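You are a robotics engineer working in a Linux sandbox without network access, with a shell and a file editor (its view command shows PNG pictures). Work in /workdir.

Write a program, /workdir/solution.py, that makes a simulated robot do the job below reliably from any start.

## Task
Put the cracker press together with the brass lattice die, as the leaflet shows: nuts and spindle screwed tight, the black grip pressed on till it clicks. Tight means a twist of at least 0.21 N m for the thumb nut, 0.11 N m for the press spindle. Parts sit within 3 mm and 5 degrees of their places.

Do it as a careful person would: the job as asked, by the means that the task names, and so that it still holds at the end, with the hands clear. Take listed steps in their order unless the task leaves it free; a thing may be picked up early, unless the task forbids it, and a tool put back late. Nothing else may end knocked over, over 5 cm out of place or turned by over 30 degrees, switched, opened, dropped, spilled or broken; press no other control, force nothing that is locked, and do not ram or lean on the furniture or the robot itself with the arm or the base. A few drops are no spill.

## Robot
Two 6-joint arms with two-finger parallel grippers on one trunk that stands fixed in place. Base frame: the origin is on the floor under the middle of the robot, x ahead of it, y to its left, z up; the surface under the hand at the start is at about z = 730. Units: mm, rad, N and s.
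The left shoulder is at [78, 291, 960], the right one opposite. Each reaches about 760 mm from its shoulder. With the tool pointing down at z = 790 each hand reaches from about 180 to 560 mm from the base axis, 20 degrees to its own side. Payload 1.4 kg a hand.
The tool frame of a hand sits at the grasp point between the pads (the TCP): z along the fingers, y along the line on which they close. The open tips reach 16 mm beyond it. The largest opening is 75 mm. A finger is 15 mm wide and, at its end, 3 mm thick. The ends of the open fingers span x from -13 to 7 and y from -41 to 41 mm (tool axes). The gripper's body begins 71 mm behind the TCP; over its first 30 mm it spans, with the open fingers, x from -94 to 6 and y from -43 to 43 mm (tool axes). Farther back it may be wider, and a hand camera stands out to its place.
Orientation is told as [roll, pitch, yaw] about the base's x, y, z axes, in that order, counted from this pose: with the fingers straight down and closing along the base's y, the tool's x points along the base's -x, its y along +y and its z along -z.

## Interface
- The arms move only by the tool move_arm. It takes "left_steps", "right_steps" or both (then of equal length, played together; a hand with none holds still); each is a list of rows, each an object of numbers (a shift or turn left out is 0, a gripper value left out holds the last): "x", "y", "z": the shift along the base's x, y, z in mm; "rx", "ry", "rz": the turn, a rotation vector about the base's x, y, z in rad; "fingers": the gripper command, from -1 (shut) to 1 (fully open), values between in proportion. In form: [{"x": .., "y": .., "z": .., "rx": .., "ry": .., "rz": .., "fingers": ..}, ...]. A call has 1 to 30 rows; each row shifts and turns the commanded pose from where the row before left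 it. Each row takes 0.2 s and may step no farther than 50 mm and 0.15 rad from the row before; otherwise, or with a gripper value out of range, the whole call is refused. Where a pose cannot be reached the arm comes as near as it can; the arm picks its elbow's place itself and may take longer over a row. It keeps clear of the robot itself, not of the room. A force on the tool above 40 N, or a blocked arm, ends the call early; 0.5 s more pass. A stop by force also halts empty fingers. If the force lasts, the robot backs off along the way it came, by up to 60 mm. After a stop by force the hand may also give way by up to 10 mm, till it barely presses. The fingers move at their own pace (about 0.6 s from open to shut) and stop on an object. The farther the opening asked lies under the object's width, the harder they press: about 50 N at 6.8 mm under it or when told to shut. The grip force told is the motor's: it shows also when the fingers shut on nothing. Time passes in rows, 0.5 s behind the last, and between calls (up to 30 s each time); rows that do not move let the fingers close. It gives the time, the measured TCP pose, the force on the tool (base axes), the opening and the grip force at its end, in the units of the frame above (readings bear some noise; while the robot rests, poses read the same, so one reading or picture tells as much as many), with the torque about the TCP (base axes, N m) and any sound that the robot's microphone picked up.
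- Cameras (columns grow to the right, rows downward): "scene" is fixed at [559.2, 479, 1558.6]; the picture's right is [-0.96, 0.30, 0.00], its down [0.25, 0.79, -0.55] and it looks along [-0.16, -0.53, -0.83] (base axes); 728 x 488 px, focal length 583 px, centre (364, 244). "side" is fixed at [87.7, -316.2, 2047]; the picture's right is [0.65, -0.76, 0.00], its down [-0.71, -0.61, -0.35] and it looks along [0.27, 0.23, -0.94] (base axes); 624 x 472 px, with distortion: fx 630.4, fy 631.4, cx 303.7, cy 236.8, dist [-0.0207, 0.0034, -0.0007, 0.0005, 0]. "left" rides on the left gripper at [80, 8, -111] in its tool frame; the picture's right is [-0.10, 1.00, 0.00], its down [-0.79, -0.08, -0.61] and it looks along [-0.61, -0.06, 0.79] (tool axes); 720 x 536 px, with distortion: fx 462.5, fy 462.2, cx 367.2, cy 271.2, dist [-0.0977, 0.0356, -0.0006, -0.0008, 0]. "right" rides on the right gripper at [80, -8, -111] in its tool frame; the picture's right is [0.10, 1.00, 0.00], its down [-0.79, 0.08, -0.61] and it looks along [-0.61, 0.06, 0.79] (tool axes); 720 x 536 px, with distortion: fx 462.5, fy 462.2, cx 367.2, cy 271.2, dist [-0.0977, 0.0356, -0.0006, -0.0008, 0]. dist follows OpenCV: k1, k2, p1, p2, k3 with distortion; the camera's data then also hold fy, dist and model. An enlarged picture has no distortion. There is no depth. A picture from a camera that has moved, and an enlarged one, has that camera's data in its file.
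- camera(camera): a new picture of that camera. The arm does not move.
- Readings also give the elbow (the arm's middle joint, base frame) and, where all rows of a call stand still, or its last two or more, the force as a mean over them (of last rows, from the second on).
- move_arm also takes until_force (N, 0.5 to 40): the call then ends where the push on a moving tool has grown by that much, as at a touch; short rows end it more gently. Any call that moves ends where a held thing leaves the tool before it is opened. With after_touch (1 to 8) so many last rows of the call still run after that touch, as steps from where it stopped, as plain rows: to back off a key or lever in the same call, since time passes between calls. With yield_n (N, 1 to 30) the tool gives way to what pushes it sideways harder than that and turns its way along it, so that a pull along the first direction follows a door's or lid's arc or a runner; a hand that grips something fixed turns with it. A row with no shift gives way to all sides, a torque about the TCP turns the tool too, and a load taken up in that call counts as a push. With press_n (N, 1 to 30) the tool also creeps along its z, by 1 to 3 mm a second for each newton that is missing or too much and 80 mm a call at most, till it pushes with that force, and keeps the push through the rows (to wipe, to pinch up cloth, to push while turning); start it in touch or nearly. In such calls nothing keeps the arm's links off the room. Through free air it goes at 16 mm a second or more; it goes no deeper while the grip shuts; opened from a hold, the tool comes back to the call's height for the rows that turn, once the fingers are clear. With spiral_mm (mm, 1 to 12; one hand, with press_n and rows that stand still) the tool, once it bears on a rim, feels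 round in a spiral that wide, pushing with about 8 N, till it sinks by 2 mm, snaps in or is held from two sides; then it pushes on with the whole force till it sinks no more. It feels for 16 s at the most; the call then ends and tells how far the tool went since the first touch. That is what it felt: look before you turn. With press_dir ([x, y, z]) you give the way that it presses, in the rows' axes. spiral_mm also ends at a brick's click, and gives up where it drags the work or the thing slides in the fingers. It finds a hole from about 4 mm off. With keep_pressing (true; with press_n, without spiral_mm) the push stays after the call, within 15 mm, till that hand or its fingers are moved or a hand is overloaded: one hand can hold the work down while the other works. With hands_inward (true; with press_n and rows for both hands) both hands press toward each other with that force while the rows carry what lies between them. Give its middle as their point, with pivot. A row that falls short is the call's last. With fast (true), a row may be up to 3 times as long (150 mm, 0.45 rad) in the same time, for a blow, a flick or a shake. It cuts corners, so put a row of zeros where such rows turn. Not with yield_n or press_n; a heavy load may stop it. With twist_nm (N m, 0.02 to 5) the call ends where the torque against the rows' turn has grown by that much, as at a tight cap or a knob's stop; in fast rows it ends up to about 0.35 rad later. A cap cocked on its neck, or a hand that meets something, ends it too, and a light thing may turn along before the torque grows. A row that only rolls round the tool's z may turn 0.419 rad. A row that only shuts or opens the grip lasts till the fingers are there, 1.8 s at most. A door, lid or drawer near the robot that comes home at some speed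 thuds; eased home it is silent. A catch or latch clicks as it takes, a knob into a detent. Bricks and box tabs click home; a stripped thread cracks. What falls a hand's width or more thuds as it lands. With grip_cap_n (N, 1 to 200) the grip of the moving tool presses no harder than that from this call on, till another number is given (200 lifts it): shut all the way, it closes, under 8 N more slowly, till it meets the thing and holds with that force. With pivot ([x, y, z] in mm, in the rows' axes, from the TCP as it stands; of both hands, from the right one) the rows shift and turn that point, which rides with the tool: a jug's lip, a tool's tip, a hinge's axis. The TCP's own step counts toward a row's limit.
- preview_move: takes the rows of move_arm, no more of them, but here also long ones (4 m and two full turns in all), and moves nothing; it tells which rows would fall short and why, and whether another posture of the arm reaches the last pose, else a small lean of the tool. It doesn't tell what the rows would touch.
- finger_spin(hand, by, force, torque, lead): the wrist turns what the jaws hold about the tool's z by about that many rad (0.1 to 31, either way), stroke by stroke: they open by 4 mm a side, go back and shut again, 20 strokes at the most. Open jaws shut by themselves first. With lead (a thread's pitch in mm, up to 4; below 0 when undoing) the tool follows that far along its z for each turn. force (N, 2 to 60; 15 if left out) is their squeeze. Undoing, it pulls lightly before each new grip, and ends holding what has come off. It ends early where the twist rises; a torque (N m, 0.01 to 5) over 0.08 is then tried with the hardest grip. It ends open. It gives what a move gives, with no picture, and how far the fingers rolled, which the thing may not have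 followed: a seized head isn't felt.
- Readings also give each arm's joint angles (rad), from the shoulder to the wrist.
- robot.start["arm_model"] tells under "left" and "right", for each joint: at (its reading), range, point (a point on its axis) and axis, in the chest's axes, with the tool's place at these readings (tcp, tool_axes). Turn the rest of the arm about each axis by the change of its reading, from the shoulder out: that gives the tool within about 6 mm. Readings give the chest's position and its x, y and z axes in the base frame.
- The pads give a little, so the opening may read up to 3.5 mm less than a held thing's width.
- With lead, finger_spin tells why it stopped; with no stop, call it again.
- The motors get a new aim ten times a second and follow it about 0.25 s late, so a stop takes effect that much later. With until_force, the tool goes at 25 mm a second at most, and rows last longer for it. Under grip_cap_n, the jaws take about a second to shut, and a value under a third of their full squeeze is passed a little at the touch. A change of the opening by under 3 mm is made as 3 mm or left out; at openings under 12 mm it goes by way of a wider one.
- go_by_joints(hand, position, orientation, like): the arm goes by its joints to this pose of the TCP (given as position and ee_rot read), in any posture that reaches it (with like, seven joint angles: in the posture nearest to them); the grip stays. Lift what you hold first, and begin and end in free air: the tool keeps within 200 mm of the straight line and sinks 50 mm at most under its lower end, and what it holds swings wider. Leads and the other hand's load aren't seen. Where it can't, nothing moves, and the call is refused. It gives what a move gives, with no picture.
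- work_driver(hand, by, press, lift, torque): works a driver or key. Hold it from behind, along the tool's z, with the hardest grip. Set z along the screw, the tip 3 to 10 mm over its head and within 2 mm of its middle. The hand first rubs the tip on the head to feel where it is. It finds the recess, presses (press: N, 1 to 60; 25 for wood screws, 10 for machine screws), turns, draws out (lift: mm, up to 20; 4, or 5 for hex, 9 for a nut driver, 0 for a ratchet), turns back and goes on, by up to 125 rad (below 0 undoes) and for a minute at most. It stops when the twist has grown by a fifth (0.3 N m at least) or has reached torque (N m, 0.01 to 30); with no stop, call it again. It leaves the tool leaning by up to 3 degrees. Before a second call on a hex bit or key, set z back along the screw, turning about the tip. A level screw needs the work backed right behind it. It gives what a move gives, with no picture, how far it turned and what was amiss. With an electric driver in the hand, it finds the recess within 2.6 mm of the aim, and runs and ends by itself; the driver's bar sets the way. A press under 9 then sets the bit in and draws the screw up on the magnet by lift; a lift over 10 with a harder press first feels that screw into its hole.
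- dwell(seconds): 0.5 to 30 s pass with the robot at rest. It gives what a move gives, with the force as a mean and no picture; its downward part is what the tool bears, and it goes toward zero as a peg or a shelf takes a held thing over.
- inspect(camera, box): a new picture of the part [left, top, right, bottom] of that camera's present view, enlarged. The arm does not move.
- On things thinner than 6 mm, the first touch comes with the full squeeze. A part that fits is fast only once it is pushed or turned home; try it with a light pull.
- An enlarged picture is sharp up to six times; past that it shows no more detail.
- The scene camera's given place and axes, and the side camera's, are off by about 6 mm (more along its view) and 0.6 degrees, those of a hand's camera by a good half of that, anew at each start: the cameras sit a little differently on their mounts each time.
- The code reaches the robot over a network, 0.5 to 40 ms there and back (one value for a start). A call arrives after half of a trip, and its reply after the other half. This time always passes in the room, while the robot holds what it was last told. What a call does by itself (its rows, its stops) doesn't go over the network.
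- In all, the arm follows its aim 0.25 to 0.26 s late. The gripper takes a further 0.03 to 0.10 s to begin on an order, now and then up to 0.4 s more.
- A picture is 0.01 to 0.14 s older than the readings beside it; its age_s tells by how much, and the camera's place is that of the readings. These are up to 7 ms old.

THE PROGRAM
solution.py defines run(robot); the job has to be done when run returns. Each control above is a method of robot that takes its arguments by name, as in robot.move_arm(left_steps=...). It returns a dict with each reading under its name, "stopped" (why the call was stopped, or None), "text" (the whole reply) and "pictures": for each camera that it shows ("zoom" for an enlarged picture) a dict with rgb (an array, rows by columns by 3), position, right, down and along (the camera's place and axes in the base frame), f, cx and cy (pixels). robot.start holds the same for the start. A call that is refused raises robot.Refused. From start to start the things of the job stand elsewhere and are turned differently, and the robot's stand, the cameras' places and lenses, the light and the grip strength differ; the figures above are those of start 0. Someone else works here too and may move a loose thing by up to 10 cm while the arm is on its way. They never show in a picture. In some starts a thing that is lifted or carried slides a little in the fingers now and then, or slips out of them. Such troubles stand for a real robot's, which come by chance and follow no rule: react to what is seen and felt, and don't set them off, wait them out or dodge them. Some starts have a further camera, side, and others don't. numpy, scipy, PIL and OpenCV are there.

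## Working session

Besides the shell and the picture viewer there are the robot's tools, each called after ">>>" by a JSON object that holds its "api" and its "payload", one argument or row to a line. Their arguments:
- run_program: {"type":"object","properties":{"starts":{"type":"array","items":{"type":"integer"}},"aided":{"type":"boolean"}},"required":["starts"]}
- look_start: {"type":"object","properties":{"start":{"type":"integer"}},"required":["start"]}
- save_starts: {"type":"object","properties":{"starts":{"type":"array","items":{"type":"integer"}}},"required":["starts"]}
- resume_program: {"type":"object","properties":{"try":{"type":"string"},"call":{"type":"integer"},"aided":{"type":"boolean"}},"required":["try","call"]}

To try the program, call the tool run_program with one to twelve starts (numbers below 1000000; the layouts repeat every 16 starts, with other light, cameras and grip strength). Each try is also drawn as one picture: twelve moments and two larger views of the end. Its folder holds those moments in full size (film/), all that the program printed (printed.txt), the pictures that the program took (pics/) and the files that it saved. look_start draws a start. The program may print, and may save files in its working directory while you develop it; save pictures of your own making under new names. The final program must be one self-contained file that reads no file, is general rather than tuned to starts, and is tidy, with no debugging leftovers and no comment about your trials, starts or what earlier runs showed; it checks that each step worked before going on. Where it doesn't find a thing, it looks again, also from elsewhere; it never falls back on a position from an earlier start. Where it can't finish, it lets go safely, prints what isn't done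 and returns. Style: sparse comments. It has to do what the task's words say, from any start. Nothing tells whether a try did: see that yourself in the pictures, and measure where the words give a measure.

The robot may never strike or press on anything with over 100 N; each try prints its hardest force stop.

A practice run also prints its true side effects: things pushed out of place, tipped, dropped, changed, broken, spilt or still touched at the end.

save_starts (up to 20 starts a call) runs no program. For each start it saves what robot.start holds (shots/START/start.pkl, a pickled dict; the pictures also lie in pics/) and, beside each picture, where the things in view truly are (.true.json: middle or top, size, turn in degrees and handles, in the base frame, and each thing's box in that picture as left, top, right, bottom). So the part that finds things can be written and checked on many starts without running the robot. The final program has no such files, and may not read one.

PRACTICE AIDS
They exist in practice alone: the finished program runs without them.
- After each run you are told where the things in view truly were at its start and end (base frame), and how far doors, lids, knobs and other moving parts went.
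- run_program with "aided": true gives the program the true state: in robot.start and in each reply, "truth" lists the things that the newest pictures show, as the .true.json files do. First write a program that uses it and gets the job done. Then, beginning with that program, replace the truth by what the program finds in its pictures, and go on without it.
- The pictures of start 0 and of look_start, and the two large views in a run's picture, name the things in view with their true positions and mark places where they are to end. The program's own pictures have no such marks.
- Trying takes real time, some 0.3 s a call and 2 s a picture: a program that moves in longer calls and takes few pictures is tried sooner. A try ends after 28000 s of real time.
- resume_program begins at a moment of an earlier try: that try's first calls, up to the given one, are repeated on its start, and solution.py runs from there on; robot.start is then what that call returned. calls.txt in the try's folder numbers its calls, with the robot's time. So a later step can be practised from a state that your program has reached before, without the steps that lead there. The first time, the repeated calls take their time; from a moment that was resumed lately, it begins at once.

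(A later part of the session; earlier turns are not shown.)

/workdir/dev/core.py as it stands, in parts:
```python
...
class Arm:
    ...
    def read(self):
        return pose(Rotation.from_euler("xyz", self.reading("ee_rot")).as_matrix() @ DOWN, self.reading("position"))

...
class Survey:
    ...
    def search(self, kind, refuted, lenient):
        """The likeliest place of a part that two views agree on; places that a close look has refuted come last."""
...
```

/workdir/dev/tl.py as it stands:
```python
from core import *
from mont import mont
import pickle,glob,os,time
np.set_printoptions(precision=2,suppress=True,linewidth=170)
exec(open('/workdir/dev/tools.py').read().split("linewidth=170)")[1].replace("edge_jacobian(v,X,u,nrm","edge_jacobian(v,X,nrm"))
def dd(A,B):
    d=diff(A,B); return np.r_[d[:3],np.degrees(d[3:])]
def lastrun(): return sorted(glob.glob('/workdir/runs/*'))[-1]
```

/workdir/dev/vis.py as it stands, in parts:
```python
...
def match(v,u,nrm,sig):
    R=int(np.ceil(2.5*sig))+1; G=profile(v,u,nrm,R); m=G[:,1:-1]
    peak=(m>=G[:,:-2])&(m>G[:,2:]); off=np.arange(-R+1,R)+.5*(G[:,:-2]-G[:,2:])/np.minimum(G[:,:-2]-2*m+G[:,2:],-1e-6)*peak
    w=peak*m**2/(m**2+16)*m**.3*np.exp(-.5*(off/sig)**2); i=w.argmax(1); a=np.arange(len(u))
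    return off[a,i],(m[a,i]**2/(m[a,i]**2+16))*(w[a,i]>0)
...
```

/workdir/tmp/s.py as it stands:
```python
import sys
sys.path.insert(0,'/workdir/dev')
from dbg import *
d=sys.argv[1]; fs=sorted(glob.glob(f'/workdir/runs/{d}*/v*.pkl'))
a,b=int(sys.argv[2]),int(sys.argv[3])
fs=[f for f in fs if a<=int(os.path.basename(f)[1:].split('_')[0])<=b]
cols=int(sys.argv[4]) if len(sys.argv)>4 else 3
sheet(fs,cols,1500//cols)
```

```bash
cd /workdir; cat src/d_cell.py
```

```text
# ---------------------------------------------------------------- the work place

TABLE, BOARD = 730.0, 742.0
BOARD_EDGES = np.array([[-190, -305], [360, 305]])
HAND = Kind("hand", hand_shape(75) + [slab(90, 35, -260, -95, x=-10)])
LIMB = Kind("limb", [disc(40, -40, 40)])
TRUNK = Thing(Kind("trunk", [disc(140, 740, 1140)]), np.eye(4))
CAMERA = np.array([80.0, 0.0, -110.0])
PARK = np.array([-0.45, -0.1, 1.75, 1.2, pi / 2, 0.0])


class Cell:
    """The robot, what stands around it, and ways between."""

    def __init__(self, robot):
        self.robot, self.now = robot, dict(robot.start)
        self.arms = [Arm(self, side) for side in ("left", "right")]
        self.stand, self.centre = None, np.zeros(3)
        self.fixed, self.loose, self.heard, self.shunned = [], [], [], []

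    @property
    def things(self):
        return self.fixed + self.loose

    def call(self, name, **arguments):
        try:
            reply = getattr(self.robot, name)(**arguments)
        except self.robot.Refused as refusal:
            raise Trouble(f"the robot refused: {refusal}") from refusal
        self.now.update(reply)
        self.heard += [str(reply["heard"])] if reply.get("heard") else []
        return reply

    def other(self, arm):
        return self.arms[arm is self.arms[0]]

    def around(self, T, *skip):
        """What may hide a thing at T."""
        return [(t.kind.shape, t.T) for t in self.things
                if t not in skip and t.kind is not LEAFLET and norm(t.T[:2, 3] - T[:2, 3]) < 220]

    @staticmethod
    def body(arm):
        return [Thing(HAND, arm.tool)] + [Thing(LIMB, shift(*p)) for p in arm.chain.links(arm.q)[::2]]

    def room(self, arm, tool, gap, load=None, skip=(), enough=25.0, alone=False):
        """The least distance between the arm, with its load, and anything else."""
        q = arm.chain.ik(tool)
        P = np.vstack([hand_cloud(round(gap)), arm.chain.motor(q), *([apply(load.T, load.kind.cloud)] if load else [])])
        grace = np.maximum(0, 12 + 0.25 * np.minimum(P[:, 2], 0))
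        P, links = tool[:3, :3] @ P.T + tool[:3, 3:], arm.chain.links(q).T
        least = min(enough, (P[2] + grace).min() - BOARD)
        low = P[:2, P[2] < BOARD].T - self.centre[:2]
        least = np.max([BOARD_EDGES[0] - low, low - BOARD_EDGES[1]], axis=(0, 2), initial=-1e3).min(initial=least)
        for t in [TRUNK, *self.things, *([] if alone else self.body(self.other(arm)))]:
            if t not in skip:
                margin = 35 * (t.kind in (HAND, LIMB))
                least = min(least, t.clearance(P, max(least, 0) + margin) - margin)
                if t.kind.height > 100 or margin:
                    least = min(least, t.clearance(links, max(least, 0) + margin + 42) - margin - 42)
        return least

    def travel(self, arm, goal):
        """Go to the joint angles by the shortest clear way that is found."""
        def room(q):
            return self.room(arm, arm.tool_at(q), arm.gap, arm.load, enough=40)

        def raised(q):
            T, out = arm.tool_at(q), [q]
            outward = np.r_[T[:2, 3] - arm.chain.base[:2], 0]
            outward /= norm(outward)
            behind = np.cross(UP, T[:3, 1])
            behind *= np.sign(behind @ outward) / (norm(behind) + 1e-9)
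            steps = [up * UP - back * behind for up, back in ((40, 0), (90, 0), (150, 0), (220, 0), (290, 0), (25, 80),
                                                              (70, 60), (70, 130), (220, 120))]
            aside = np.sign(T[1, 3] - self.stand[1, 3]) if self.stand is not None else 0
            for step in steps + [(0, 50 * aside, 20), (0, 70 * aside, 80)]:
                for lift in (0, 0.25, 0.5, 0.8):
                    via = arm.joints_for(nudge(T, np.r_[step, lift * np.cross(outward, UP)]))
                    if slack(via) > 0:
                        out.append(via)
                        break
            return out

        ends = [(arm.tool_at(q)[:3, 3], 0.6 * room(q)) for q in (arm.goal, goal)]
        if ends[1][1] <= 0:
            raise NoWay(f"no room for the {arm.side} hand")

        def length(a, b):
            return norm((a - b) * (450, 450, 350, 240, 170, 90))

        def tightest(a, b):
            """The least room on a leg, or 0 where that is too little."""
            t, least, total = 0.0, 40.0, length(a, b) + 1e-6
            while t < 1:
                q = a + t * (b - a)
                here, away = room(q), [norm(arm.tool_at(q)[:3, 3] - p) for p, _ in ends]
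                needed = min(18, *(max(r, 0.5) + 0.08 * max(d - 40, 0) for d, (_, r) in zip(away, ends)))
                if here < needed and not (ends[0][1] < 0.5 and away[0] < 8):
                    return 0
                t, least = t + max(0.6 * here, 3) / total, min(least, max(here, 1))
            return least

        first, last = raised(arm.goal), raised(goal)
        nodes = first + last + [PARK * (0, 1, 1, 1, 1, 1), PARK]
        n, end = len(first), len(first) + len(last)
        ways = [[0, i, *via, j, n] for i in range(n) for j in range(n, end) for via in ([], [end], [end + 1])]
        ways = [list(dict.fromkeys(w)) for w in ways]
        ways.sort(key=lambda w: sum(length(nodes[i], nodes[j]) + 25 for i, j in zip(w, w[1:])))
        known = {}
        for way in ways:
            legs = list(zip(way, way[1:]))
            if all(known.get(leg, 1) for leg in legs):
                for i, j in legs:
                    known[i, j] = known.get((i, j)) or tightest(nodes[i], nodes[j])
                    if not known[i, j]:
                        break
                else:
                    arm.free_level = 0
                    arm.glide([(nodes[j], np.clip(2.2 * known[i, j], 14, 45)) for i, j in legs])
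                    arm.free_level = arm.tool[2, 3]
                    return
        raise NoWay(f"no clear way for the {arm.side} arm")

    def approach(self, arm, tool, gap):
        """Go to a pose and have the empty fingers so far open there."""
        self.park(self.other(arm))
        arm.resync()
        early = self.room(arm, arm.tool, gap) > 8
        if early:
            arm.fingers(gap)
        self.travel(arm, arm.joints_near(tool))
        if not early:
            arm.fingers(gap)

    def sight(self, thing, eye):
        """The share of a thing that no other hides from the eye."""
        X = apply(thing.T, thing.kind.core)
        covered = np.zeros(len(X), bool)
        for shape, T in self.around(thing.T, thing):
            covered |= hidden(shape, T, X, eye, -1)
        return 1 - covered.mean()

    def face(self, arm, target, heading, tilt, distance, thing=None):
        """Turn the hand's camera on the target, from as near the wanted side as there is room and sight for."""
        places, swings, tilts = [], rad([0, 15, -15, 30, -30, 50, -50, 75, -75]), rad([0, 10, -10, 20, -20, 35])
        for dh, dt, back in itertools.product(swings, tilts, (0, 30, -30, 70)):
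            tool = facing(target, heading + dh, tilt + dt, distance + back)
            if slack(arm.joints_for(tool)) > 0.02 and apply(tool, hand_cloud(75)[::4])[:, 2].min() > BOARD + 94:
                covered = 1 - self.sight(thing, apply(tool, CAMERA)) if thing else 0
                close = 1 - min(self.fixed[0].clearance(apply(tool, CAMERA)[:, None], 100), 100) / 100
                places.append((dh ** 2 + dt ** 2 + (back / 150) ** 2 + 4 * covered + 4 * close ** 2, tool))
        roomy = (tool for _, tool in sorted(places, key=lambda p: p[0]) if self.room(arm, tool, arm.gap, arm.load) > 20)
        for tool in itertools.islice(roomy, 0, 12, 3):
            with suppress(NoWay):
                return self.travel(arm, arm.joints_for(tool))
        raise NoWay(f"the {arm.side} hand finds no place to look from")

    def park(self, arm):
        if norm(arm.q - PARK) > 0.2:
            try:
                self.travel(arm, PARK)
            except NoWay:
                self.travel(self.other(arm), PARK)
                self.travel(arm, PARK)

    # ------------------------------------------------------------ choosing grasps

    @contextmanager
    def trying(self, tool):
        """A tool pose at which something goes wrong counts as awkward for the rest of the step."""
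        self.shunned.append(tool)
        yield
        self.shunned.pop()

    def strain(self, arm, tool, rise, play):
        """How awkward it is to work between this pose and one higher by rise; inf when out of reach."""
        cost = sum(2 * np.exp(-(norm(T[:3, :3] - tool[:3, :3]) / 0.4) ** 2 - (norm(T[:3, 3] - tool[:3, 3]) / 30) ** 2)
                   for T in self.shunned)
        for z in (-3, rise):
            T = arm.relaxed(shift(z=z) @ tool, play) if play else shift(z=z) @ tool
            q = arm.joints_for(T)
            if slack(q) < 0.02:
                return np.inf
            cost += (10 + 3000 * play) * T[2, 1] ** 2 + 0.1 / (slack(q) + 0.05) + 3 * max(0.75 - q[2], 0)
            cost += 0.25 * q[5] ** 2 + 0.5 * (q[4] - pi / 2) ** 2
        return cost

    def options(self, arm, tools, rise, play=0):
        rated = ((self.strain(arm, T, rise, play), T) for T in tools)
        return sorted((r for r in rated if r[0] < np.inf), key=lambda r: r[0])

    def easiest(self, arm, options, rise, gap, skip, bound=np.inf):
        """The best of some rated tool poses once the room around them is counted too."""
        best = bound, None
        for cost, tool in options:
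            if cost >= best[0]:
                break
            worst = cost
            for z in np.linspace(0, rise, 4):
                room = self.room(arm, shift(z=z) @ tool, gap, skip=skip, enough=12, alone=True)
                worst = max(worst, cost + 12 / (room + 1) - 12 / 13 if room > 0 else np.inf)
                if worst >= best[0]:
                    break
            else:
                best = worst, tool
        return best

    def plan(self, thing, seat):
        """The easiest way to take a thing and set it at the seat in one grasp: cost, arm, and both tool poses."""
        kind, ways, on_stand = thing.kind, [], seat[2, 3] > BOARD + 50
        seat, rise = (shift(z=kind.drop) @ seat, kind.entry + 20 - kind.drop) if on_stand else (seat, 35)
        for arm, (tilt, hold) in itertools.product(self.arms, grasps(kind)):
            take = self.options(arm, spun(kind, thing.T, hold), kind.hover)
            put = take and self.options(arm, spun(kind, seat, hold), rise, kind.play * on_stand)
            if put:
                ways.append((min(2 * (tilt - kind.tilt) ** 2, 3), arm, take, put))
        best = np.inf, None, None, None
        for base, arm, take, put in sorted(ways, key=lambda w: w[0] + w[2][0][0] + w[3][0][0]):
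            a, first = self.easiest(arm, take, kind.hover, kind.width + 10, [thing], best[0] - base - put[0][0])
            if first is not None:
                b, last = self.easiest(arm, put, rise, kind.width + 3, [thing], best[0] - base - a)
                if last is not None:
                    best = base + a + b, arm, first, last
        return best


@lru_cache(maxsize=None)
def grasps(kind):
    """By tilt from a part's axis: the tool poses, in its frame, at which the fingers meet it only where they grip."""
    fingers = hand_cloud(round(kind.width + 5))
    tilts = rad(np.arange(-160, 161, 5))
    ways = [(tilt, shift(z=kind.pad) @ pose(aim(0, tilt)) @ shift(z=-kind.depth)) for tilt in tilts]
    return [(tilt, hold) for tilt, hold in ways if kind.distance(apply(hold, fingers)).min() > 0]


def spun(kind, T, hold):
    """Tool poses all round a part at T with one hold on it, whose fingers close level and do not point up."""
    tools = T @ spins(kind.sides or 48) @ hold
    lowest = tools[:, 2, 3] + 80 * tools[:, 2, 0] - 111 * tools[:, 2, 2]
    return tools[(abs(tools[:, 2, 1]) < 0.28) & (tools[:, 2, 2] < 0.3) & (lowest > TABLE)]


@lru_cache(maxsize=None)
def spins(n):
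    return np.array([spin(a) for a in np.arange(n) * 2 * pi / n])


def facing(target, heading, tilt, distance):
    """The tool pose whose camera has the target clear of the fingers."""
    R = aim(heading, tilt)
    return pose(R, target - R @ (CAMERA + distance * np.array([-0.37, 0, 0.93])))
```

```bash
cd /workdir; python3 tmp/s.py 057_start6 200 232 4; sed -n 1,60p runs/057_start6/log.txt | grep -n -A14 "===== 2" | cut -c1-200
```

```text
43:===== 2 set in the sealing ring
44-CHECKPOINT 02 132 t 213.8
45-examine sealing ring 1.09 [-135, -36, 4, 0] gone []
46-plan sealing ring left 3.4 [20. 20.]
47-  seen sealing ring 0.71 [ 0.94  0.39  1.22 -0.28 -0.15 -0.05]
48-      LAG 144 [ 4.4 -3.9  8. ] [ 2.1 -0.6  3.9] [ 0.82  0.69  1.81  0.28  1.56 -0.04]
49-  at [ 0.31 -1.09  1.47 -0.2  -0.1  -0.4 ]
50-  seen sealing ring 0.71 [-0.98 -1.04  0.44 -0.42  0.01 -0.01]
51-      LAG 146 [ 4.9 -4.5  8.8] [ 0.6 -0.3  4.2] [ 0.82  0.69  1.81  0.28  1.56 -0.04]
52-      LAG 147 [ 5.7 -5.   9.6] [ 1.1 -1.2  4.2] [ 0.82  0.69  1.82  0.27  1.56 -0.04]
53-      LAG 148 [ 5.8 -5.9 10.1] [-2.8  3.6  6. ] [ 0.83  0.69  1.83  0.26  1.56 -0.04]
54-      LAG 149 [ 5.2 -5.   9.5] [-1.4  2.5  4.1] [ 0.82  0.69  1.83  0.26  1.56 -0.04]
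55-  at [ 0.98 -0.07  0.81 -0.1  -0.45 -0.38]
56-      LAG 150 [ 4.2 -5.9  9.5] [-0.6  1.1  3.4] [ 0.83  0.69  1.82  0.27  1.55 -0.04]
57-  gap sealing ring 56.0 5.5
```

View /workdir/tmp/a.png

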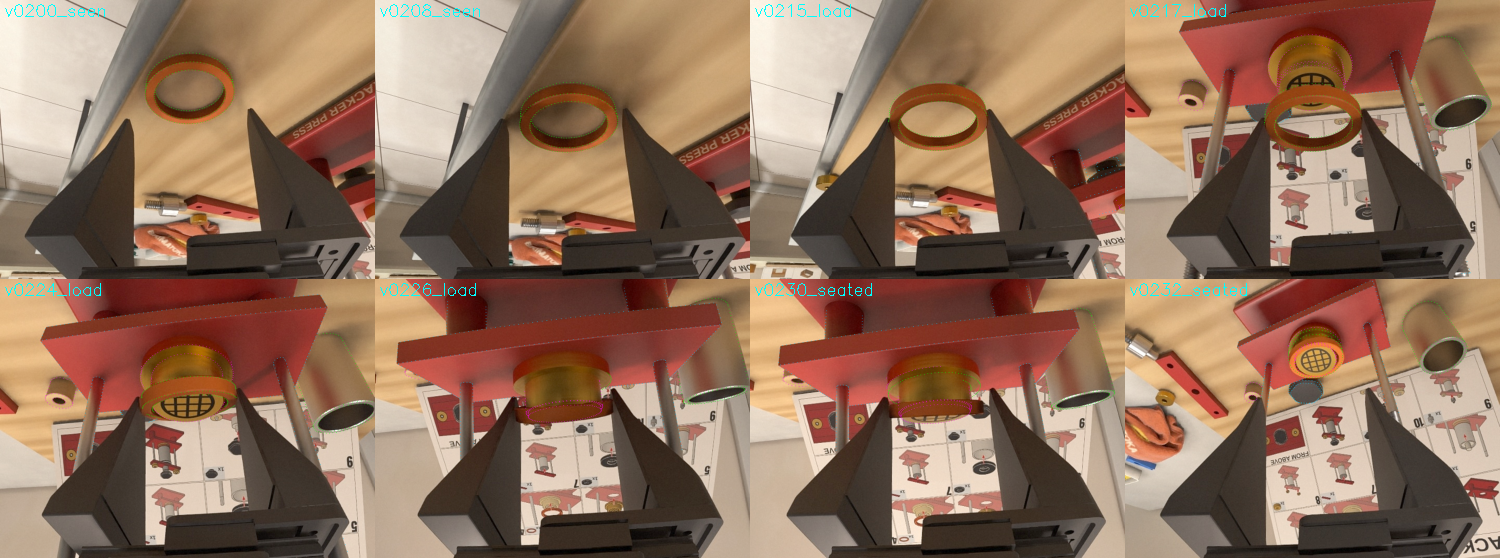

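```bash
cd /workdir; cat > tmp/ringstat.py <<'E'
import glob,re,sys
name=sys.argv[1]; lo=int(sys.argv[2])
for f in sorted(glob.glob('/workdir/runs/*/log.txt')):
    n=int(f.split('/')[3][:3])
    if n<lo: continue
    L=open(f).read().split('\n'); out=[]; cur=None
    for l in L:
        m=re.match(r'  load (.*?) (-?[\d.]+) (-?[\d.]+) ',l)
        if m: cur=m.group(1); sc=m.group(3)
        if l.startswith('    err') and cur==name:
            v=[float(x) for x in re.search(r'\[(.*?)\]',l).group(1).split()]
            out.append(f"({v[0]:.0f},{v[1]:.0f},{v[2]:.0f}|{(v[3]**2+v[4]**2)**.5:.0f}° {sc})")
        if l.startswith('TROUBLE') and name in l: out.append('T:'+l[8:50])
    if out: print(f.split('/')[3],' '.join(out[:9]))
E
python3 tmp/ringstat.py "sealing ring" 40; cat runs/054*/printed.txt | grep -i setback | sort | uniq -c
```

```text
042_start35 (0,1,10|1° 0.64) (-0,1,-0|1° 0.61)
042_start37 (0,-0,9|5° 0.7) (-1,-1,-0|0° 0.65)
042_start38 (-1,1,9|6° 0.55) (-2,1,1|1° 0.67)
042_start39 (-0,-1,7|0° 0.65) (-1,-1,-0|1° 0.65)
042_start41 T:the sealing ring is not where it was 145 2 (-1,-1,7|0° 0.68) (0,-1,-1|1° 0.62)
042_start42 (-0,-1,10|0° 0.72) (0,-1,-1|1° 0.61)
042_start43 (-1,1,6|0° 0.62) (-1,1,-0|0° 0.62)
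042_start45 (-0,-1,10|1° 0.63) (-1,-1,-0|0° 0.63)
042_start46 (1,-1,16|1° 0.63) (-0,-1,9|2° 0.67) (-0,-1,1|1° 0.61)
042_start47 (-1,-0,9|1° 0.7) (-1,-0,-0|0° 0.68)
043_start49 (-1,1,8|0° 0.68) (-1,1,-0|0° 0.69)
043_start51 (-1,1,7|0° 0.68) (-1,1,-0|1° 0.62)
043_start53 (-0,0,10|1° 0.64) (-1,0,-0|1° 0.75)
043_start54 (-0,1,10|5° 0.63) (-1,1,0|0° 0.54)
043_start57 (-0,0,12|0° 0.73) (-1,0,-0|0° 0.66)
043_start58 (-3,-0,10|1° 0.38) (-2,-0,3|0° 0.42) (-0,0,1|0° 0.42)
043_start59 (-0,1,8|5° 0.73) (-1,1,-0|1° 0.74)
043_start60 (0,-0,11|3° 0.75) (-1,0,-0|0° 0.7)
043_start61 (-0,-2,17|1° 0.61) (-1,1,8|1° 0.67) (-1,0,0|1° 0.66)
043_start62 (0,0,12|1° 0.67) (-1,0,-0|0° 0.64)
043_start63 (0,-0,8|1° 0.67) (-0,-1,-0|0° 0.69)
047_start64 (-0,-1,9|1° 0.63) (-1,-0,-0|0° 0.7)
047_start65 (-1,1,8|1° 0.71) (-1,0,-1|0° 0.71)
047_start66 (0,-1,10|1° 0.7) (-1,-0,-1|0° 0.58)
047_start68 T:the sealing ring is not where it was 75 13 (-0,-0,10|2° 0.61) (-1,-1,-0|0° 0.59)
047_start71 (-0,-0,9|2° 0.6) (-0,-0,-1|0° 0.69)
047_start72 (-0,-1,9|1° 0.71) (-1,-1,-0|0° 0.59)
047_start76 (-1,0,8|0° 0.65) (-0,1,-1|1° 0.56)
047_start78 (1,-1,16|1° 0.65) (2,-0,8|1° 0.44) (-0,0,1|1° 0.61)
047_start80 (-0,-0,10|2° 0.75) (-1,-1,-1|0° 0.65)
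047_start84 (-0,-1,8|1° 0.72) (-1,-1,-0|1° 0.64)
047_start87 (-0,-1,9|1° 0.71) (-2,-1,-0|1° 0.59)
047_start88 (-1,-1,10|1° 0.73) (-1,-0,-0|0° 0.59)
052_start65 (1,2,16|0° 0.55) (-0,0,13|2° 0.65) (-2,0,-1|0° 0.65)
052_start71 (-0,-1,11|0° 0.69) (-1,-1,-1|0° 0.64)
052_start72 (-1,-1,8|0° 0.69) (-1,-1,-0|0° 0.69)
052_start76 (-1,-1,8|0° 0.62) (-2,-1,-0|1° 0.52)
057_start0 (-1,-1,10|0° 0.61) (-2,-1,-0|0° 0.7)
057_start1 (-1,1,8|1° 0.7) (-1,1,-1|0° 0.6)
057_start11 (-2,1,8|1° 0.64) (-2,1,-0|2° 0.61)
057_start2 (-1,-1,6|2° 0.67) (-2,-1,-0|0° 0.62)
057_start3 (-1,-0,11|5° 0.61) (-2,-0,1|0° 0.68)
057_start4 (1,-1,8|4° 0.7) (-1,-1,-1|0° 0.7)
057_start5 (-0,-0,9|0° 0.61) (-2,-0,-0|0° 0.61)
057_start6 (2,0,9|19° 0.52) (-1,0,-7|0° 0.72) T:the sealing ring does not sit right 241 40 (0,1,10|16° 0.49) (2,1,5|1° 0.24) (4,1,1|4° 0.4) T:the sealing ring does not sit right 321 54 T:the sealing ring is nowhere to be seen 425 T:the sealing ring is nowhere to be seen 529
      7 Setback: no way to bring the grip to the stand.
      1 Setback: stopped in row 17 (right hand): the held thing left the tool; the commanded pose is now the measured one.
      1 Setback: stopped in row 18 (right hand): the held thing left the tool; the commanded pose is now the measured one.
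      1 Setback: stopped in row 6 (left hand): the held thing left the tool; the commanded pose is now the measured one.
      1 Setback: stopped in row 6 (right hand): the held thing left the tool; the commanded pose is now the measured one.
      1 Setback: stopped in row 7 (left hand): the held thing left the tool; the commanded pose is now the measured one.
      2 Setback: the collar is not where it was.
      1 Setback: the right arm fell short.
      1 Setback: the spindle is not where it was.
      2 Setback: the thumb nut is not where it was.
      1 Setback: the yoke would not go home.
```

```bash
cd /workdir; cat src/c_arm.py
```

```text
# ---------------------------------------------------------------- arms

LIMITS = np.array([[-2.5, 2.5], [-1.45, 1.98], [0.48, 2.95], [-1.48, 1.48], [0.2, 2.94], [-1.98, 1.98]])
UPPER, FORE, BEND, WRIST, TOOL = 264.0, hypot(60, 245), atan2(60, 245), 74.0, np.array([44.0, 0.0, 166.3])
MOTOR = slab(63.5, 32, -49, 36, x=-31.5).skin(10)

# What the readings miss: joint offsets, joint play, sag per mm of lever, base shift, camera mount.
OFFSET, PLAY, SAG, BASE, MOUNT = slice(0, 6), slice(6, 12), slice(12, 18), slice(18, 21), slice(21, 27)
SAG_MEAN = rad([0, 0.0007, 0.001, 0.006, 0.003, 0])
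PLAY_SIZE = rad([0.14, 0.1, 0.1, 0.2, 0.22, 0.2])
STIFFNESS = 1000 * np.array([80.0, 80, 80, 10, 10, 10])
STICK = 0.004
ERROR_SIZE = np.r_[rad([1.5, 1.2, 1.2, 2, 2, 2]), PLAY_SIZE, 0.7 * SAG_MEAN + 1e-7, 11, 11, 3, [0.5] * 3, [0.008] * 3]
FLOOR = spread(0.1, 0.1, 0.1, 0.001, 0.001, 0.001)


class Trouble(Exception):
    """A step did not work."""


class NoWay(Trouble):
    """A move was given up for want of room."""


class Stopped(Trouble):
    """The robot ended a move early."""


class Chain:
    """Closed-form kinematics: a yaw joint, three pitch joints and a two-joint wrist."""

    def __init__(self, side, chest):
        self.s = s = -1 if side == "left" else 1
        self.base = np.array(chest) + (60, -300 * s, 0)
        self.rest = np.array([[1.0, 0, 0], [0, 0, s], [0, -s, 0]])

    def fk(self, q):
        a, b, c = q[1], q[1] + q[2] - BEND, q[1] + q[2] + q[3]
        yaw = turn([0, 0, self.s * q[0]])
        wrist = [20 + UPPER * sin(a) + FORE * sin(b) + WRIST * sin(c), 0,
                 UPPER * cos(a) + FORE * cos(b) + WRIST * cos(c)]
        R = yaw @ turn([0, c, 0]) @ turn([self.s * q[4], 0, 0]) @ turn([0, q[5], 0]) @ self.rest
        return pose(R, self.base + yaw @ wrist + R @ TOOL)

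    def ik(self, T):
        x, y, z = T[:3, 3] - T[:3, :3] @ TOOL - self.base
        yaw = atan2(y, x)
        M = turn([0, 0, -yaw]) @ T[:3, :3] @ self.rest.T
        c = atan2(self.s * M[0, 1], self.s * M[2, 1])
        r, z = hypot(x, y) - 20 - WRIST * sin(c), z - WRIST * cos(c)
        elbow = acos(np.clip((r * r + z * z - UPPER ** 2 - FORE ** 2) / (2 * UPPER * FORE), -1, 1))
        a = atan2(r, z) - atan2(FORE * sin(elbow), UPPER + FORE * cos(elbow))
        return np.array([self.s * yaw, a, elbow + BEND, wrap(c - a - elbow - BEND), acos(np.clip(M[1, 1], -1, 1)),
                         atan2(self.s * M[1, 0], -self.s * M[1, 2])])

    def jacobian(self, q):
        """For the point between the pads."""
        T = self.fk(q)
        out = np.zeros((6, 6))
        for i, d in enumerate(1e-5 * np.eye(6)):
            step = (self.fk(q + d) - T) / 1e-5
            W = step[:3, :3] @ T[:3, :3].T
            out[:, i] = *apply(step, PAD), W[2, 1], W[0, 2], W[1, 0]
        return out

    def links(self, q):
        """Points along the forearm and wrist."""
        a, b, c = q[1], q[1] + q[2] - BEND, q[1] + q[2] + q[3]
        elbow, fore, wrist = (n * np.array([sin(t), 0, cos(t)]) for n, t in ((UPPER, a), (FORE, b), (WRIST, c)))
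        points = [elbow + t * fore for t in np.linspace(0, 1, 9)] + [elbow + fore + t * wrist for t in (0.5, 1)]
        return self.base + (np.array(points) + (20, 0, 0)) @ turn([0, 0, self.s * q[0]]).T

    def motor(self, q):
        """Points on the wrist's motor, which does not turn with the hand, in the tool's frame."""
        return MOTOR @ turn([self.s * q[4], 0, 0]) @ turn([0, q[5], 0]) @ self.rest - TOOL

    def levers(self, q):
        """How far the hand's weight hangs out from each joint."""
        a, b, c = q[1], q[1] + q[2] - BEND, q[1] + q[2] + q[3]
        hand = (WRIST + 36 * sin(q[4])) * sin(c)
        fore = FORE * sin(b) + hand
        return np.array([0, UPPER * sin(a) + fore, fore, hand, -36 * cos(q[4]) * cos(c), 0])


def slack(q):
    return min((q - LIMITS[:, 0]).min(), (LIMITS[:, 1] - q).min())


def eased(length):
    n = max(1, int(np.ceil(1.5 * length)))
    t = np.arange(1, n + 1) / n
    return t * t * (3 - 2 * t)


class Arm:
    """Moves and sees in the true frame of the stand, learning what its readings miss."""

    load, free_level = None, 0.0

    def __init__(self, cell, side):
        self.cell, self.side = cell, side
        self.chain = Chain(side, cell.now["chest position"])
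        self.forget()
        self.mount, self.cmd = np.eye(4), self.read
        self.goal, self.trim, self.push = self.q, np.zeros(6), np.zeros(6)

    def forget(self):
        self.x, self.P = np.zeros(len(ERROR_SIZE)), spread(*ERROR_SIZE)
        self.x[SAG] = SAG_MEAN

    def reading(self, name):
        return np.array(self.cell.now[f"{self.side}_{name}"])

    @property
    def read(self):
        return pose(Rotation.from_euler("xyz", self.reading("ee_rot")).as_matrix() @ DOWN, self.reading("position"))

    @property
    def q(self):
        return self.chain.ik(self.read)

    @property
    def gap(self):
        return float(self.reading("finger_gap"))

    @property
    def tool(self):
        return self.tool_at(self.q)

    def tool_at(self, q, x=None):
        x = self.x if x is None else x
        return shift(*x[BASE]) @ self.chain.fk(q + x[OFFSET] + x[PLAY] + x[SAG] * self.chain.levers(q))

    def joints_for(self, T):
        q = self.chain.ik(shift(*-self.x[BASE]) @ T) - self.x[OFFSET] - self.x[PLAY]
        return q - self.x[SAG] * self.chain.levers(q)

    def joints_near(self, T):
        """Joint angles within their range: out of reach, the pads keep their place and the tool leans."""
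        q, weight = self.joints_for(T), np.array([1, 1, 1, 50, 50, 50])
        if slack(q) < 0:
            for _ in range(8):
                q = np.clip(q, *LIMITS.T)
                free = (q > LIMITS[:, 0]) & (q < LIMITS[:, 1])
                miss = weight * diff(T @ shift(*PAD), self.tool_at(q) @ shift(*PAD))
                step = np.linalg.lstsq(weight[:, None] * self.chain.jacobian(q)[:, free], miss, rcond=None)[0]
                q[free] += step * min(1, 0.2 / (norm(step) + 1e-9))
        return np.clip(q, *LIMITS.T)

    def relaxed(self, T, most):
        """The tool pose, with its closing line tipped by up to most where the arm falls short of it."""
        axis = np.cross(T[:3, 1], UP)
        axis *= np.sign(T[:3, 1] @ (T[:3, 3] - self.chain.base))
        for angle in np.arange(0, most + 0.005, 0.01):
            tipped = nudge(T @ shift(*PAD), np.r_[0, 0, 0, angle * axis]) @ shift(*-PAD)
            if slack(self.joints_for(tipped)) > 0.04:
                break
        return tipped

    # ------------------------------------------------------------ seeing

    def find_fingers(self, picture):
        """Learn how the camera sits on the hand from where the fingers show."""
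        view = View(picture)
        view.T = inv(self.read) @ view.T
        dark = view.showing(cv2.GaussianBlur(view.rgb.max(2), (0, 0), 1.5) < 75)
        shape, cov, found = finger_edges(self.gap), spread(8, 8, 8, 0.006, 0.006, 0.006), []
        for depth in (-8, 0, 8):
            T = fit([dark], shape, shift(*depth * view.T[:3, 2]), cov, (20, 14, 10, 6, 4), mean=np.eye(4))[0]
            found.append(fit([view], shape, T, cov, mean=np.eye(4)))
        T, score, _ = max(found, key=lambda f: f[1])
        P("fingers", round(score, 2))  # DEV
        if score > 0.3:
            self.mount = inv(T)

    def eye_at(self, view, x):
        return self.tool_at(view.q, x) @ nudge(np.eye(4), x[MOUNT]) @ self.mount @ view.on_hand

    def refresh(self, view):
        view.T, view.tool = self.eye_at(view, self.x), self.tool_at(view.q)
        other = self.cell.other(self)
        view.covers = [(hand_shape(view.gap), view.tool), (hand_shape(round(other.gap)), other.tool)]
        return view

    def view_of(self, picture):
        view = View(picture)
        view.q, view.on_hand, view.gap = self.q, inv(self.read) @ view.T, round(self.gap)
        return self.refresh(view)

    def look(self, box=None):
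        if box is None:
            return self.view_of(self.cell.call("camera", camera=self.side)["pictures"][self.side])
        return self.view_of(self.cell.call("inspect", camera=self.side, box=box)["pictures"]["zoom"])

    def slope(self, model, x):
        """A pose that depends on the errors x, and its derivative."""
        here = model(x)
        return here, np.array([diff(model(x + d), here) for d in 0.01 * np.diag(ERROR_SIZE)]).T / (0.01 * ERROR_SIZE)

    def doubt(self, model, P=None):
        J = self.slope(model, self.x)[1]
        return J @ (self.P if P is None else P) @ J.T + FLOOR

    def seeming(self, view, T):
        return lambda x: view.T @ inv(self.eye_at(view, x)) @ T

    def carrying(self, x):
        return self.tool_at(self.q, x) @ self.load.T

    def learn(self, model, view, shape, others=(), least=0.5):
        """Correct the errors by where the view shows a shape whose pose there is model(errors)."""
        T = model(self.x)
        seen, score, left = locate(view, shape, T, self.doubt(model), others)
        if 0 < score < 0.65:
            loose = self.P.copy()
            loose[PLAY, PLAY] += spread(*3 * PLAY_SIZE)
            again = locate(view, shape, T, self.doubt(model, loose), others)
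            if again[1] > max(least, score + 0.08):
                (seen, score, left), self.P = again, loose
        if score > least:
            x = self.x
            for _ in range(2):
                expected, J = self.slope(model, x)
                gain = self.P @ J.T @ inv(J @ self.P @ J.T + FLOOR)
                x = self.x + gain @ (diff(seen, expected) + J @ (x - self.x))
            self.x, self.P = x, self.P - gain @ J @ self.P + gain @ left @ gain.T
        return score

    def anchor(self, view, shape, T, others=(), least=0.5):
        score = self.learn(self.seeming(view, T), view, shape, others, least)
        self.refresh(view)
        return score

    def age(self, moved):
        """Play is taken up anew as the joints move or their load changes."""
        keep = np.ones(len(self.x))
        keep[PLAY] = 0.9 * np.exp(-abs(moved) / 0.1)
        self.x = self.x * keep
        self.P = self.P * np.outer(keep, keep) + np.diag((1 - keep ** 2) * ERROR_SIZE ** 2)

    # ------------------------------------------------------------ moving

    def run(self, rows, **options):
        before = self.q
        for i in range(0, len(rows), 30):
            reply = self.cell.call("move_arm", **{f"{self.side}_steps": rows[i:i + 30]}, **options)
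            short = any("out of reach" in key for key in reply) or self.reading("joint angles")[3] < BEND
            if reply["stopped"] or short:
                self.cmd, self.goal, self.trim, self.push = self.read, self.q, np.zeros(6), np.zeros(6)
                break
        self.age(self.q - before)
        if norm(diff(self.read, self.cmd)[:3]) > 9 and "press_n" not in options:  # DEV
            self.load or P("      LAG", self.cell.robot.n, dd(self.read, self.cmd)[:3], self.reading("wrist_force"), self.q)  # DEV
        if reply["stopped"]:
            raise Stopped(reply["stopped"])
        if short:
            P("SHORT", [v for k, v in reply.items() if "out of reach" in k])  # DEV
            self.resync()
            raise NoWay(f"the {self.side} arm fell short")

    def resync(self):
        """Command the pose that is read, since the commanded one drifts from the sum of the rows."""
        read, q = self.read, self.q
        with suppress(Trouble):
            self.cell.call("go_by_joints", hand=self.side, position=self.reading("position").tolist(),
                           orientation=self.reading("ee_rot").tolist(), like=np.insert(q, 2, 0).tolist())
            self.cmd, self.goal, self.trim, self.push = read, q, np.zeros(6), np.zeros(6)

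    def follow(self, qs, push=None, **options):
        """Run through joint angles while the wrench that the hand exerts (N, N mm) goes over to push."""
        push = self.push if push is None else np.r_[push, np.zeros(6 - len(push))]
        weight = np.r_[self.load.kind.weight * UP if self.load else np.zeros(3), 0, 0, 0]
        rows = []
        for i, q in enumerate(qs):
            self.trim = np.clip(self.trim + q - self.goal, np.minimum(self.trim, -STICK), np.maximum(self.trim, STICK))
            wrench = weight + push + (self.push - push) * (1 - (i + 1) / len(qs))
            lead = self.trim + self.chain.jacobian(q).T @ wrench / STIFFNESS
            T = self.chain.fk(np.clip(q + lead, *(LIMITS + (-0.05, 0.05)).T))
            d = diff(T, self.cmd)
            n = int(max(norm(d[:3]) / 49, norm(d[3:]) / 0.148)) + 1
            row = np.r_[np.round(d[:3] / n, 1), d[3:] / n]  # the robot takes shifts in tenths of a millimetre
            rows += [dict(zip(("x", "y", "z", "rx", "ry", "rz"), map(float, row)))] * n
            self.cmd, self.goal = nudge(self.cmd, n * row), q
        self.age(self.chain.jacobian(q).T @ (push - self.push) / 5000)
        self.push = push
        return self.run(rows, **options)

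    def trace(self, poses, push=None, **options):
        return self.follow([self.joints_near(T) for T in poses], push, **options)

    def glide(self, legs):
        qs, a = [], self.goal
        for b, pace in legs:
            path = [self.chain.fk(a + t * (b - a)) for t in np.linspace(0, 1, 5)]
            d = np.array([diff(v, u) for u, v in zip(path, path[1:])])
            length = max(norm(d[:, :3], axis=1).sum(), 320 * norm(d[:, 3:], axis=1).sum()) / pace
            qs += [a + t * (b - a) for t in eased(length)] + [b]
            a = b
        return self.follow(qs, ())

    def reach(self, T, push=(), pace=12.0, rows=1, **options):
        """Go straight to a pose."""
        start = self.tool_at(self.goal)
        d = diff(T, start)
        steps = eased(max(norm(d[:3]) / pace, 300 * norm(d[3:]) / pace, rows / 1.5))
        return self.trace([nudge(start, t * d) for t in steps], push, **options)

    def withdraw(self):
        """Rise to the level from which the hand last went down."""
        rise = self.free_level - self.tool[2, 3]
        if rise > 3:
            self.reach(shift(z=rise) @ self.tool, pace=8)

    def fingers(self, gap, **options):
        with suppress(NoWay):
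            self.run([{"fingers": float(np.clip(gap / 37.5 - 1, -1, 1))}], **options)

    def settle(self, goal, within=0.5, point=PAD, tries=6):
        """Creep up on a pose against the joints' friction."""
        for _ in range(tries):
            error = diff(goal @ shift(*point), self.tool @ shift(*point))
            if norm(error[:3]) < within and norm(error[3:]) < within / 60:
                return True
            q = self.joints_near(goal)
            J = np.diag([1, 1, 1, 200, 200, 200]) @ self.chain.jacobian(q)
            damped = np.linalg.solve(J.T @ J + 45 ** 2 * np.eye(6), J.T @ J)
            miss, lead = damped @ (q - self.q), damped @ (self.goal + self.trim - self.q)
            way = np.sign(miss) * (abs(miss) > within / np.array([700, 700, 500, 330, 250, 120]))
            trim = self.goal + self.trim - q + 0.8 * miss * abs(way) + way * np.clip(0.002 - way * lead, 0, 0.006)
            self.goal, self.trim = q, trim * 0.03 / max(*abs(trim), 0.03)
            self.follow([q])
        return False
```

```bash
cd /workdir; cat dev/dbg.py; grep -l "_survey" tmp/*.py | tr '\n' ' '; awk '/STAGED grip/{f=1} f{print}' runs/057_start2/log.txt | cut -c1-200 | head -32; ls runs/057_start2 runs/057_start3 | grep -E "^s0[6-9]|^v07" | tr '\n' ' '
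```

```text
from tl import *
import core
LOG=None
def P(*a):
    global LOG
    if LOG is None: LOG=open('log.txt','w')
    print(*a,file=LOG,flush=True)
class Spy:
    def __init__(s,robot,n=0): s.r=robot; s.Refused=robot.Refused; s.n=n; s.start=robot.start; s.truth={}; s.note(robot.start); s.rec=[]
    def note(s,r):
        for t in r.get('truth') or []:
            k=t['name']
            if k=='thumb nut': continue
            s.truth[k]=t
        if r.get('truth'):
            n=[t for t in r['truth'] if t['name']=='thumb nut']
            s.nuts=list({tuple(t['centre']):t for t in n}.values())
    def __getattr__(s,name):
        def f(**kw):
            s.n+=1
            r=getattr(s.r,name)(**kw); s.note(r)
            if r.get('stopped'): P('   STOP',s.n,name,r['stopped'])
            return r
        return f
def tp(spy,name):
    t=spy.truth[name]; return t['centre'],t['yaw'],t['tilt']
def checkpoint(cell,name,extra=None):
    r=cell.robot; cell.robot=None; now=cell.now; cell.now={k:v for k,v in now.items() if k!='pictures'}
    pickle.dump((r.n,cell,extra),open(f'ck_{name}.pkl','wb')); cell.robot=r; cell.now=now; P('CHECKPOINT',name,r.n,'t',cell.now['time_s'])
def restore(robot,path):
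    n,cell,extra=pickle.load(open(path,'rb')); cell.robot=Spy(robot,n); cell.now.update(robot.start)
    for a in cell.arms:
        if not hasattr(a,'goal'): a.goal,a.trim,a.push=a.chain.ik(a.cmd),np.zeros(6),np.zeros(6)
    return cell,extra
def keep(name,obj): pickle.dump(obj,open(name+'.pkl','wb'))
def shot(name,v,items=(),scale=1,gamma=.8): cv2.imwrite(name+'.png',draw(v,list(items),scale,None,gamma)[...,::-1])
KN=dict(zip('lattice die,star die,sealing ring,press barrel,piston,barrel collar,press yoke,thumb nut,press spindle,hand grip'.split(','),(DIE,STAR,RING,BARREL,PISTON,COLLAR,YOKE,NUT,SPINDLE,GRIP)))
def truepose(t):
    k=KN[t['name']]
    T=shift(*t['centre'])@spin(rad(t['yaw']))
    if t['tilt']>45: T=T@spin(pi/2)@tip(pi/2)
    return T@shift(*-k.middle)
def setup(robot):
    spy=Spy(robot); c=Cell(spy); t=spy.truth['star die']['centre']
    c.stand=shift(t[0]+135,t[1]-240,742); c.things=[Thing(FRAME,c.stand),Thing(LEAFLET,c.stand),Thing(SOCKET,c.stand@shift(82,-151))]
    c.things+=[Thing(KN[t['name']],truepose(t)) for t in list(spy.truth.values())+spy.nuts if t['name'] in KN]
    for a in c.arms:
        P('fingers',a.find_fingers(robot.start['pictures'][a.side]))
    for a in c.arms: c.travel(a,PARK)
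    for a in c.arms:
        target=apply(c.stand,(0,0,90)); d=target-a.chain.base; h0=atan2(d[1],d[0])
        for dh,tilt,dist in((0,20,330),(35,35,300),(-35,35,300),(0,50,260),(0,10,260)):
            q=a.joints_for(facing(target,h0+rad(dh),rad(tilt),dist))
            if slack(q)<0 or c.room(a,a.tool_at(q),75)<20: P('skip',dh,tilt); continue
            c.travel(a,q); v=a.look(); T0=v.T; s=a.anchor(v,STAND,c.stand,c.around(c.stand,c.things[0])); P(a.side,round(s,2),dd(T0,v.T))
        c.travel(a,PARK)
    return c
def box_of(view,X,margin=12):
    uv=view.pixel(X); lo,hi=uv.min(0)-margin,uv.max(0)+margin; size=np.array([view.w,view.h])
    k=np.clip(((hi-lo)/size).max(),1/6,1); a=np.clip((lo+hi-k*size)/2,0,size*(1-k))
    return [int(x) for x in(*a,*(a+k*size))]
def pick(c,thing,seat,rise,tag=''):
    k=thing.kind; cost,a,A,B=c.plan(thing,seat,rise); P('plan',k.name,a.side,round(cost,1),np.degrees(atan2(-A[2,0],-A[2,2])))
    o=c.other(a)
    if norm(o.q-PARK)>.2: c.travel(o,PARK)
    G=inv(thing.T)@A; a.fingers(min(75,k.width+12),grip_cap_n=k.squeeze); c.travel(a,a.joints_for(shift(z=k.hover)@A))
    for i in range(2):
        v=a.look(); cov=a.doubt(v,thing.T)+spread(3,3,.1,.001,.001,.05)
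        T,s,_=locate(v,k.shape,thing.T,cov,c.around(thing.T,thing)); P('  seen',round(s,2),dd(T,thing.T)); thing.T=T
        goal=shift(*(T[:3,3]-(A@inv(G))[:3,3]))@A
        if k.sides: goal=T@G
        if i==0: a.reach(goal)
        a.settle(goal,1.,tries=4); P('  at',dd(a.tool,goal))
    a.fingers(0); P('  gap',a.gap,a.reading('gripper_force')); held=inv(a.tool)@thing.T; held[1,3]-=(held@shift(z=k.pad))[1,3]
    c.things.remove(thing); a.load=Thing(k,held); a.reach(shift(z=k.hover+10)@a.tool);P('  lag',(a.goal-a.q)*1e3,'unit',a.chain.jacobian(a.q)[2]/STIFFNESS*1e3); a.P[PLAY,PLAY]+=np.diag(PLAY_SIZE**2)
    v=a.look(); z=a.look(box_of(v,apply(a.tool@held,k.cloud))); keep('hand'+tag,(v,z,held))
    T,s,cov=locate(z,k.shape,a.tool@held,spread(1.5,1.5,1.5,.02,.02,.02)); shot('hand'+tag,z,[(k.shape,T)],2)
    P('  in hand',round(s,2),dd(inv(a.tool)@T,held),np.sqrt(np.diag(cov)),a.gap); a.load.T=inv(a.tool)@T
    return a,B@inv(G)

def seer(c,a,seat):
    k=a.load.kind
    def see(tag,save=False):
        v=a.look(); T,s,_=locate(v,k.shape,a.tool@a.load.T,spread(.7,.7,.7,.01,.01,.01)); v.covers.append((k.shape,T))
        held=inv(a.tool)@T; s2=a.anchor(v,STAND,c.stand,c.around(c.stand,c.things[0]))
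        if save: shot(tag,v,[(k.shape,a.tool@held),(STAND,c.stand)],2)
        P(tag,round(s,2),round(s2,2),'held',dd(held,a.load.T)[[0,1,2,4]],'err',dd(a.tool@held,seat),'F',a.reading('wrist_force'),'lag',np.round((a.goal-a.q)*1e3))
        return v
    return see
def getv(f):
    v,items=pickle.load(open(f,'rb')); v.tone=cv2.GaussianBlur(16*np.sqrt(v.rgb.astype(np.float32)+8),(0,0),.7); return v,items
def sheet(files,cols=3,w=520,crop=None,fn='/workdir/tmp/a.png',gamma=.8):
    ims=[]
    for f in files:
        v,items=getv(f); im=draw(v,[i for i in items if any(s.lines or s.circle for s in i[0])],2,None,gamma)
        ims.append(im if crop is None else im[crop[1]*2:crop[3]*2,crop[0]*2:crop[2]*2])
    mont(ims,cols,w,fn,[os.path.basename(f)[:-4] for f in files])
def nut_truth(c,p):
    t=min(c.robot.nuts,key=lambda t:norm(np.array(t['centre'])-p)); return t['centre'],t['yaw'],t['tilt']
def wrench(a):
    q=a.q; tau=STIFFNESS*(a.chain.ik(a.cmd)-q); return np.linalg.solve(a.chain.jacobian(q).T,tau)*(1,1,1,1e-3,1e-3,1e-3)
def retone(v):
    v.tone=cv2.GaussianBlur(16*np.sqrt(v.rgb.astype(np.float32)+8),(0,0),.7); return v
def snap(name,view,items):
    v=view.lean(); v.rgb=cv2.imencode('.jpg',v.rgb,[1,95])[1]; cov=v.covers; v.covers=[(v.gap,cov[0][1]),(75,cov[1][1])]
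    names={id(k.shape):k for k in (*PARTS,FRAME)}; keep(name,(v,[(names.get(id(s),'Y'),T) for s,T in items]))
def getv(f):
    v,items=pickle.load(open(f,'rb')); v.rgb=cv2.imdecode(v.rgb,1); v.covers=[(hand_shape(g),T) for g,T in v.covers]
    return retone(v),[(YOKED if k=='Y' else k.shape,T) for k,T in items]
def _screws(s,seat):
    out=[]
    if 'press yoke' in s.truth:
        y=s.truth['press yoke']; out.append(('yoke',y['centre'][2],y.get('tilt')))
        out+=[(t['centre'][2],t.get('yaw'),t.get('tilt')) for t in sorted(getattr(s,'nuts',[]),key=lambda t:-t['centre'][1]) if t['centre'][2]>900]
        t=s.truth.get('press spindle')
        if t and t['centre'][2]>900: out.append(('sp',t['centre'][2],t.get('yaw'),t.get('tilt')))
    return out
Spy.screws=_screws
def retone(v):
    for k in ('tone','grain'): v.__dict__.pop(k,None)
    return v
def slim(view):
    v=view.lean(); v.rgb=cv2.imencode('.jpg',v.rgb,[1,95])[1]; v.covers=[(v.gap,v.covers[0][1]),(75,v.covers[1][1])]; return v
def fat(v):
    v.rgb=cv2.imdecode(v.rgb,1); v.covers=[(hand_shape(g),T) for g,T in v.covers]; return v
def stash(name,stand,fixed,loose,views): keep(name,(stand,fixed,loose,[slim(v) for v in views]))
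def unstash(f):
    a,b,c,V=pickle.load(open(f,'rb')); return a,b,c,[fat(v) for v in V]
tmp/e13.py tmp/t33.py tmp/t34.py STAGED grip 115 85 [-125, -175, 29, 115]
TROUBLE staged 679 1093.7
survey [('ar die', 0.72, -135, 241, 17, 0), ('socket', 0.76, 80, -150, 11, 0), ('pindle', 0.51, 56, -249, 14, 90), ('grip', 0.77, -153, -159, 15, 180)]
TRUE grip [([-153, -158, 15], 180)] SEEN [(0.77, [-153, -159, 15, 180])]
examine grip 0.83 [-152, -158, 15, 180] gone []
plan grip None inf None
shunt 7.0338428829769795 7 [-75, -175, 26, 90]
  seen grip 0.66 [ 0.75  0.18 -0.87 -0.03 -0.15  0.59]
  at [ 0.22 -0.26  0.31 -0.08  0.05 -0.18]
  seen grip 0.7 [ 0.17  0.72 -0.66  0.   -0.28 -0.14]
  at [-0.45  0.4   0.73 -0.11  0.28 -0.01]
  gap grip 24.1 51.2
  load grip 0.75 0.75 0 [ 0.76  0.28  1.05 -0.22  0.16  0.03] 24.1
  load grip 0.66 0.66 0 [ 1.    0.22 -0.44 -0.29 -0.31 -0.06] 24.1
examine grip 0.36 [-82, -183, 25, 90] gone []
TROUBLE the grip is not where it was 734 1215.0
survey [('ar die', 0.72, -135, 241, 17, 0), ('socket', 0.76, 80, -149, 11, 0), ('pindle', 0.51, 55, -249, 14, 90)]
survey [('ar die', 0.72, -135, 241, 17, 0), ('socket', 0.76, 80, -150, 11, 0), ('pindle', 0.51, 55, -250, 14, 90)]
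survey [('ar die', 0.72, -134, 240, 17, 0), ('socket', 0.76, 79, -150, 11, 0), ('pindle', 0.51, 55, -250, 14, 90)]
TRUE grip [([-81, -182, 26], 90)] SEEN []
TROUBLE the grip is nowhere to be seen 826 1369.8
survey [('ar die', 0.72, -134, 240, 17, 0), ('socket', 0.76, 80, -149, 11, 0), ('pindle', 0.51, 56, -249, 14, 90)]
survey [('ar die', 0.72, -135, 241, 17, 0), ('socket', 0.76, 80, -150, 11, 0), ('pindle', 0.51, 55, -250, 14, 90)]
survey [('ar die', 0.72, -135, 241, 17, 0), ('socket', 0.76, 80, -150, 11, 0), ('pindle', 0.51, 55, -249, 14, 90)]
TRUE grip [([-81, -182, 26], 90)] SEEN []
TROUBLE the grip is nowhere to be seen 918 1530.5
survey [('ar die', 0.72, -135, 241, 17, 0), ('socket', 0.76, 79, -149, 11, 0), ('pindle', 0.51, 56, -250, 14, 90)]
survey [('ar die', 0.72, -135, 240, 17, 0), ('socket', 0.76, 79, -150, 11, 0), ('pindle', 0.51, 55, -250, 14, 90)]
survey [('ar die', 0.72, -134, 240, 17, 0), ('socket', 0.76, 79, -150, 11, 0), ('pindle', 0.51, 56, -249, 14, 90)]
TRUE grip [([-81, -182, 26], 90)] SEEN []
TROUBLE the grip is nowhere to be seen 1010 1691.6
survey [('ar die', 0.72, -134, 240, 17, 0), ('socket', 0.76, 80, -149, 11, 0), ('pindle', 0.51, 55, -248, 14, 90)]
s0623_examine.pkl s0661_examine.pkl s0704_survey.pkl s0710_examine.pkl s0734_examine.pkl s0758_survey.pkl s0792_survey.pkl s0826_survey.pkl s0850_survey.pkl s0884_survey.pkl s0918_survey.pkl s0942_survey.pkl s0976_survey.pkl v0714_seen.pkl v0717_seen.pkl v0721_load.pkl v0723_load.pkl s0600_examine.pkl s0644_survey.pkl s0678_survey.pkl s0712_survey.pkl s0736_survey.pkl s0770_survey.pkl s0804_survey.pkl s0828_survey.pkl s0862_survey.pkl s0896_survey.pkl s0902_examine.pkl 
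```

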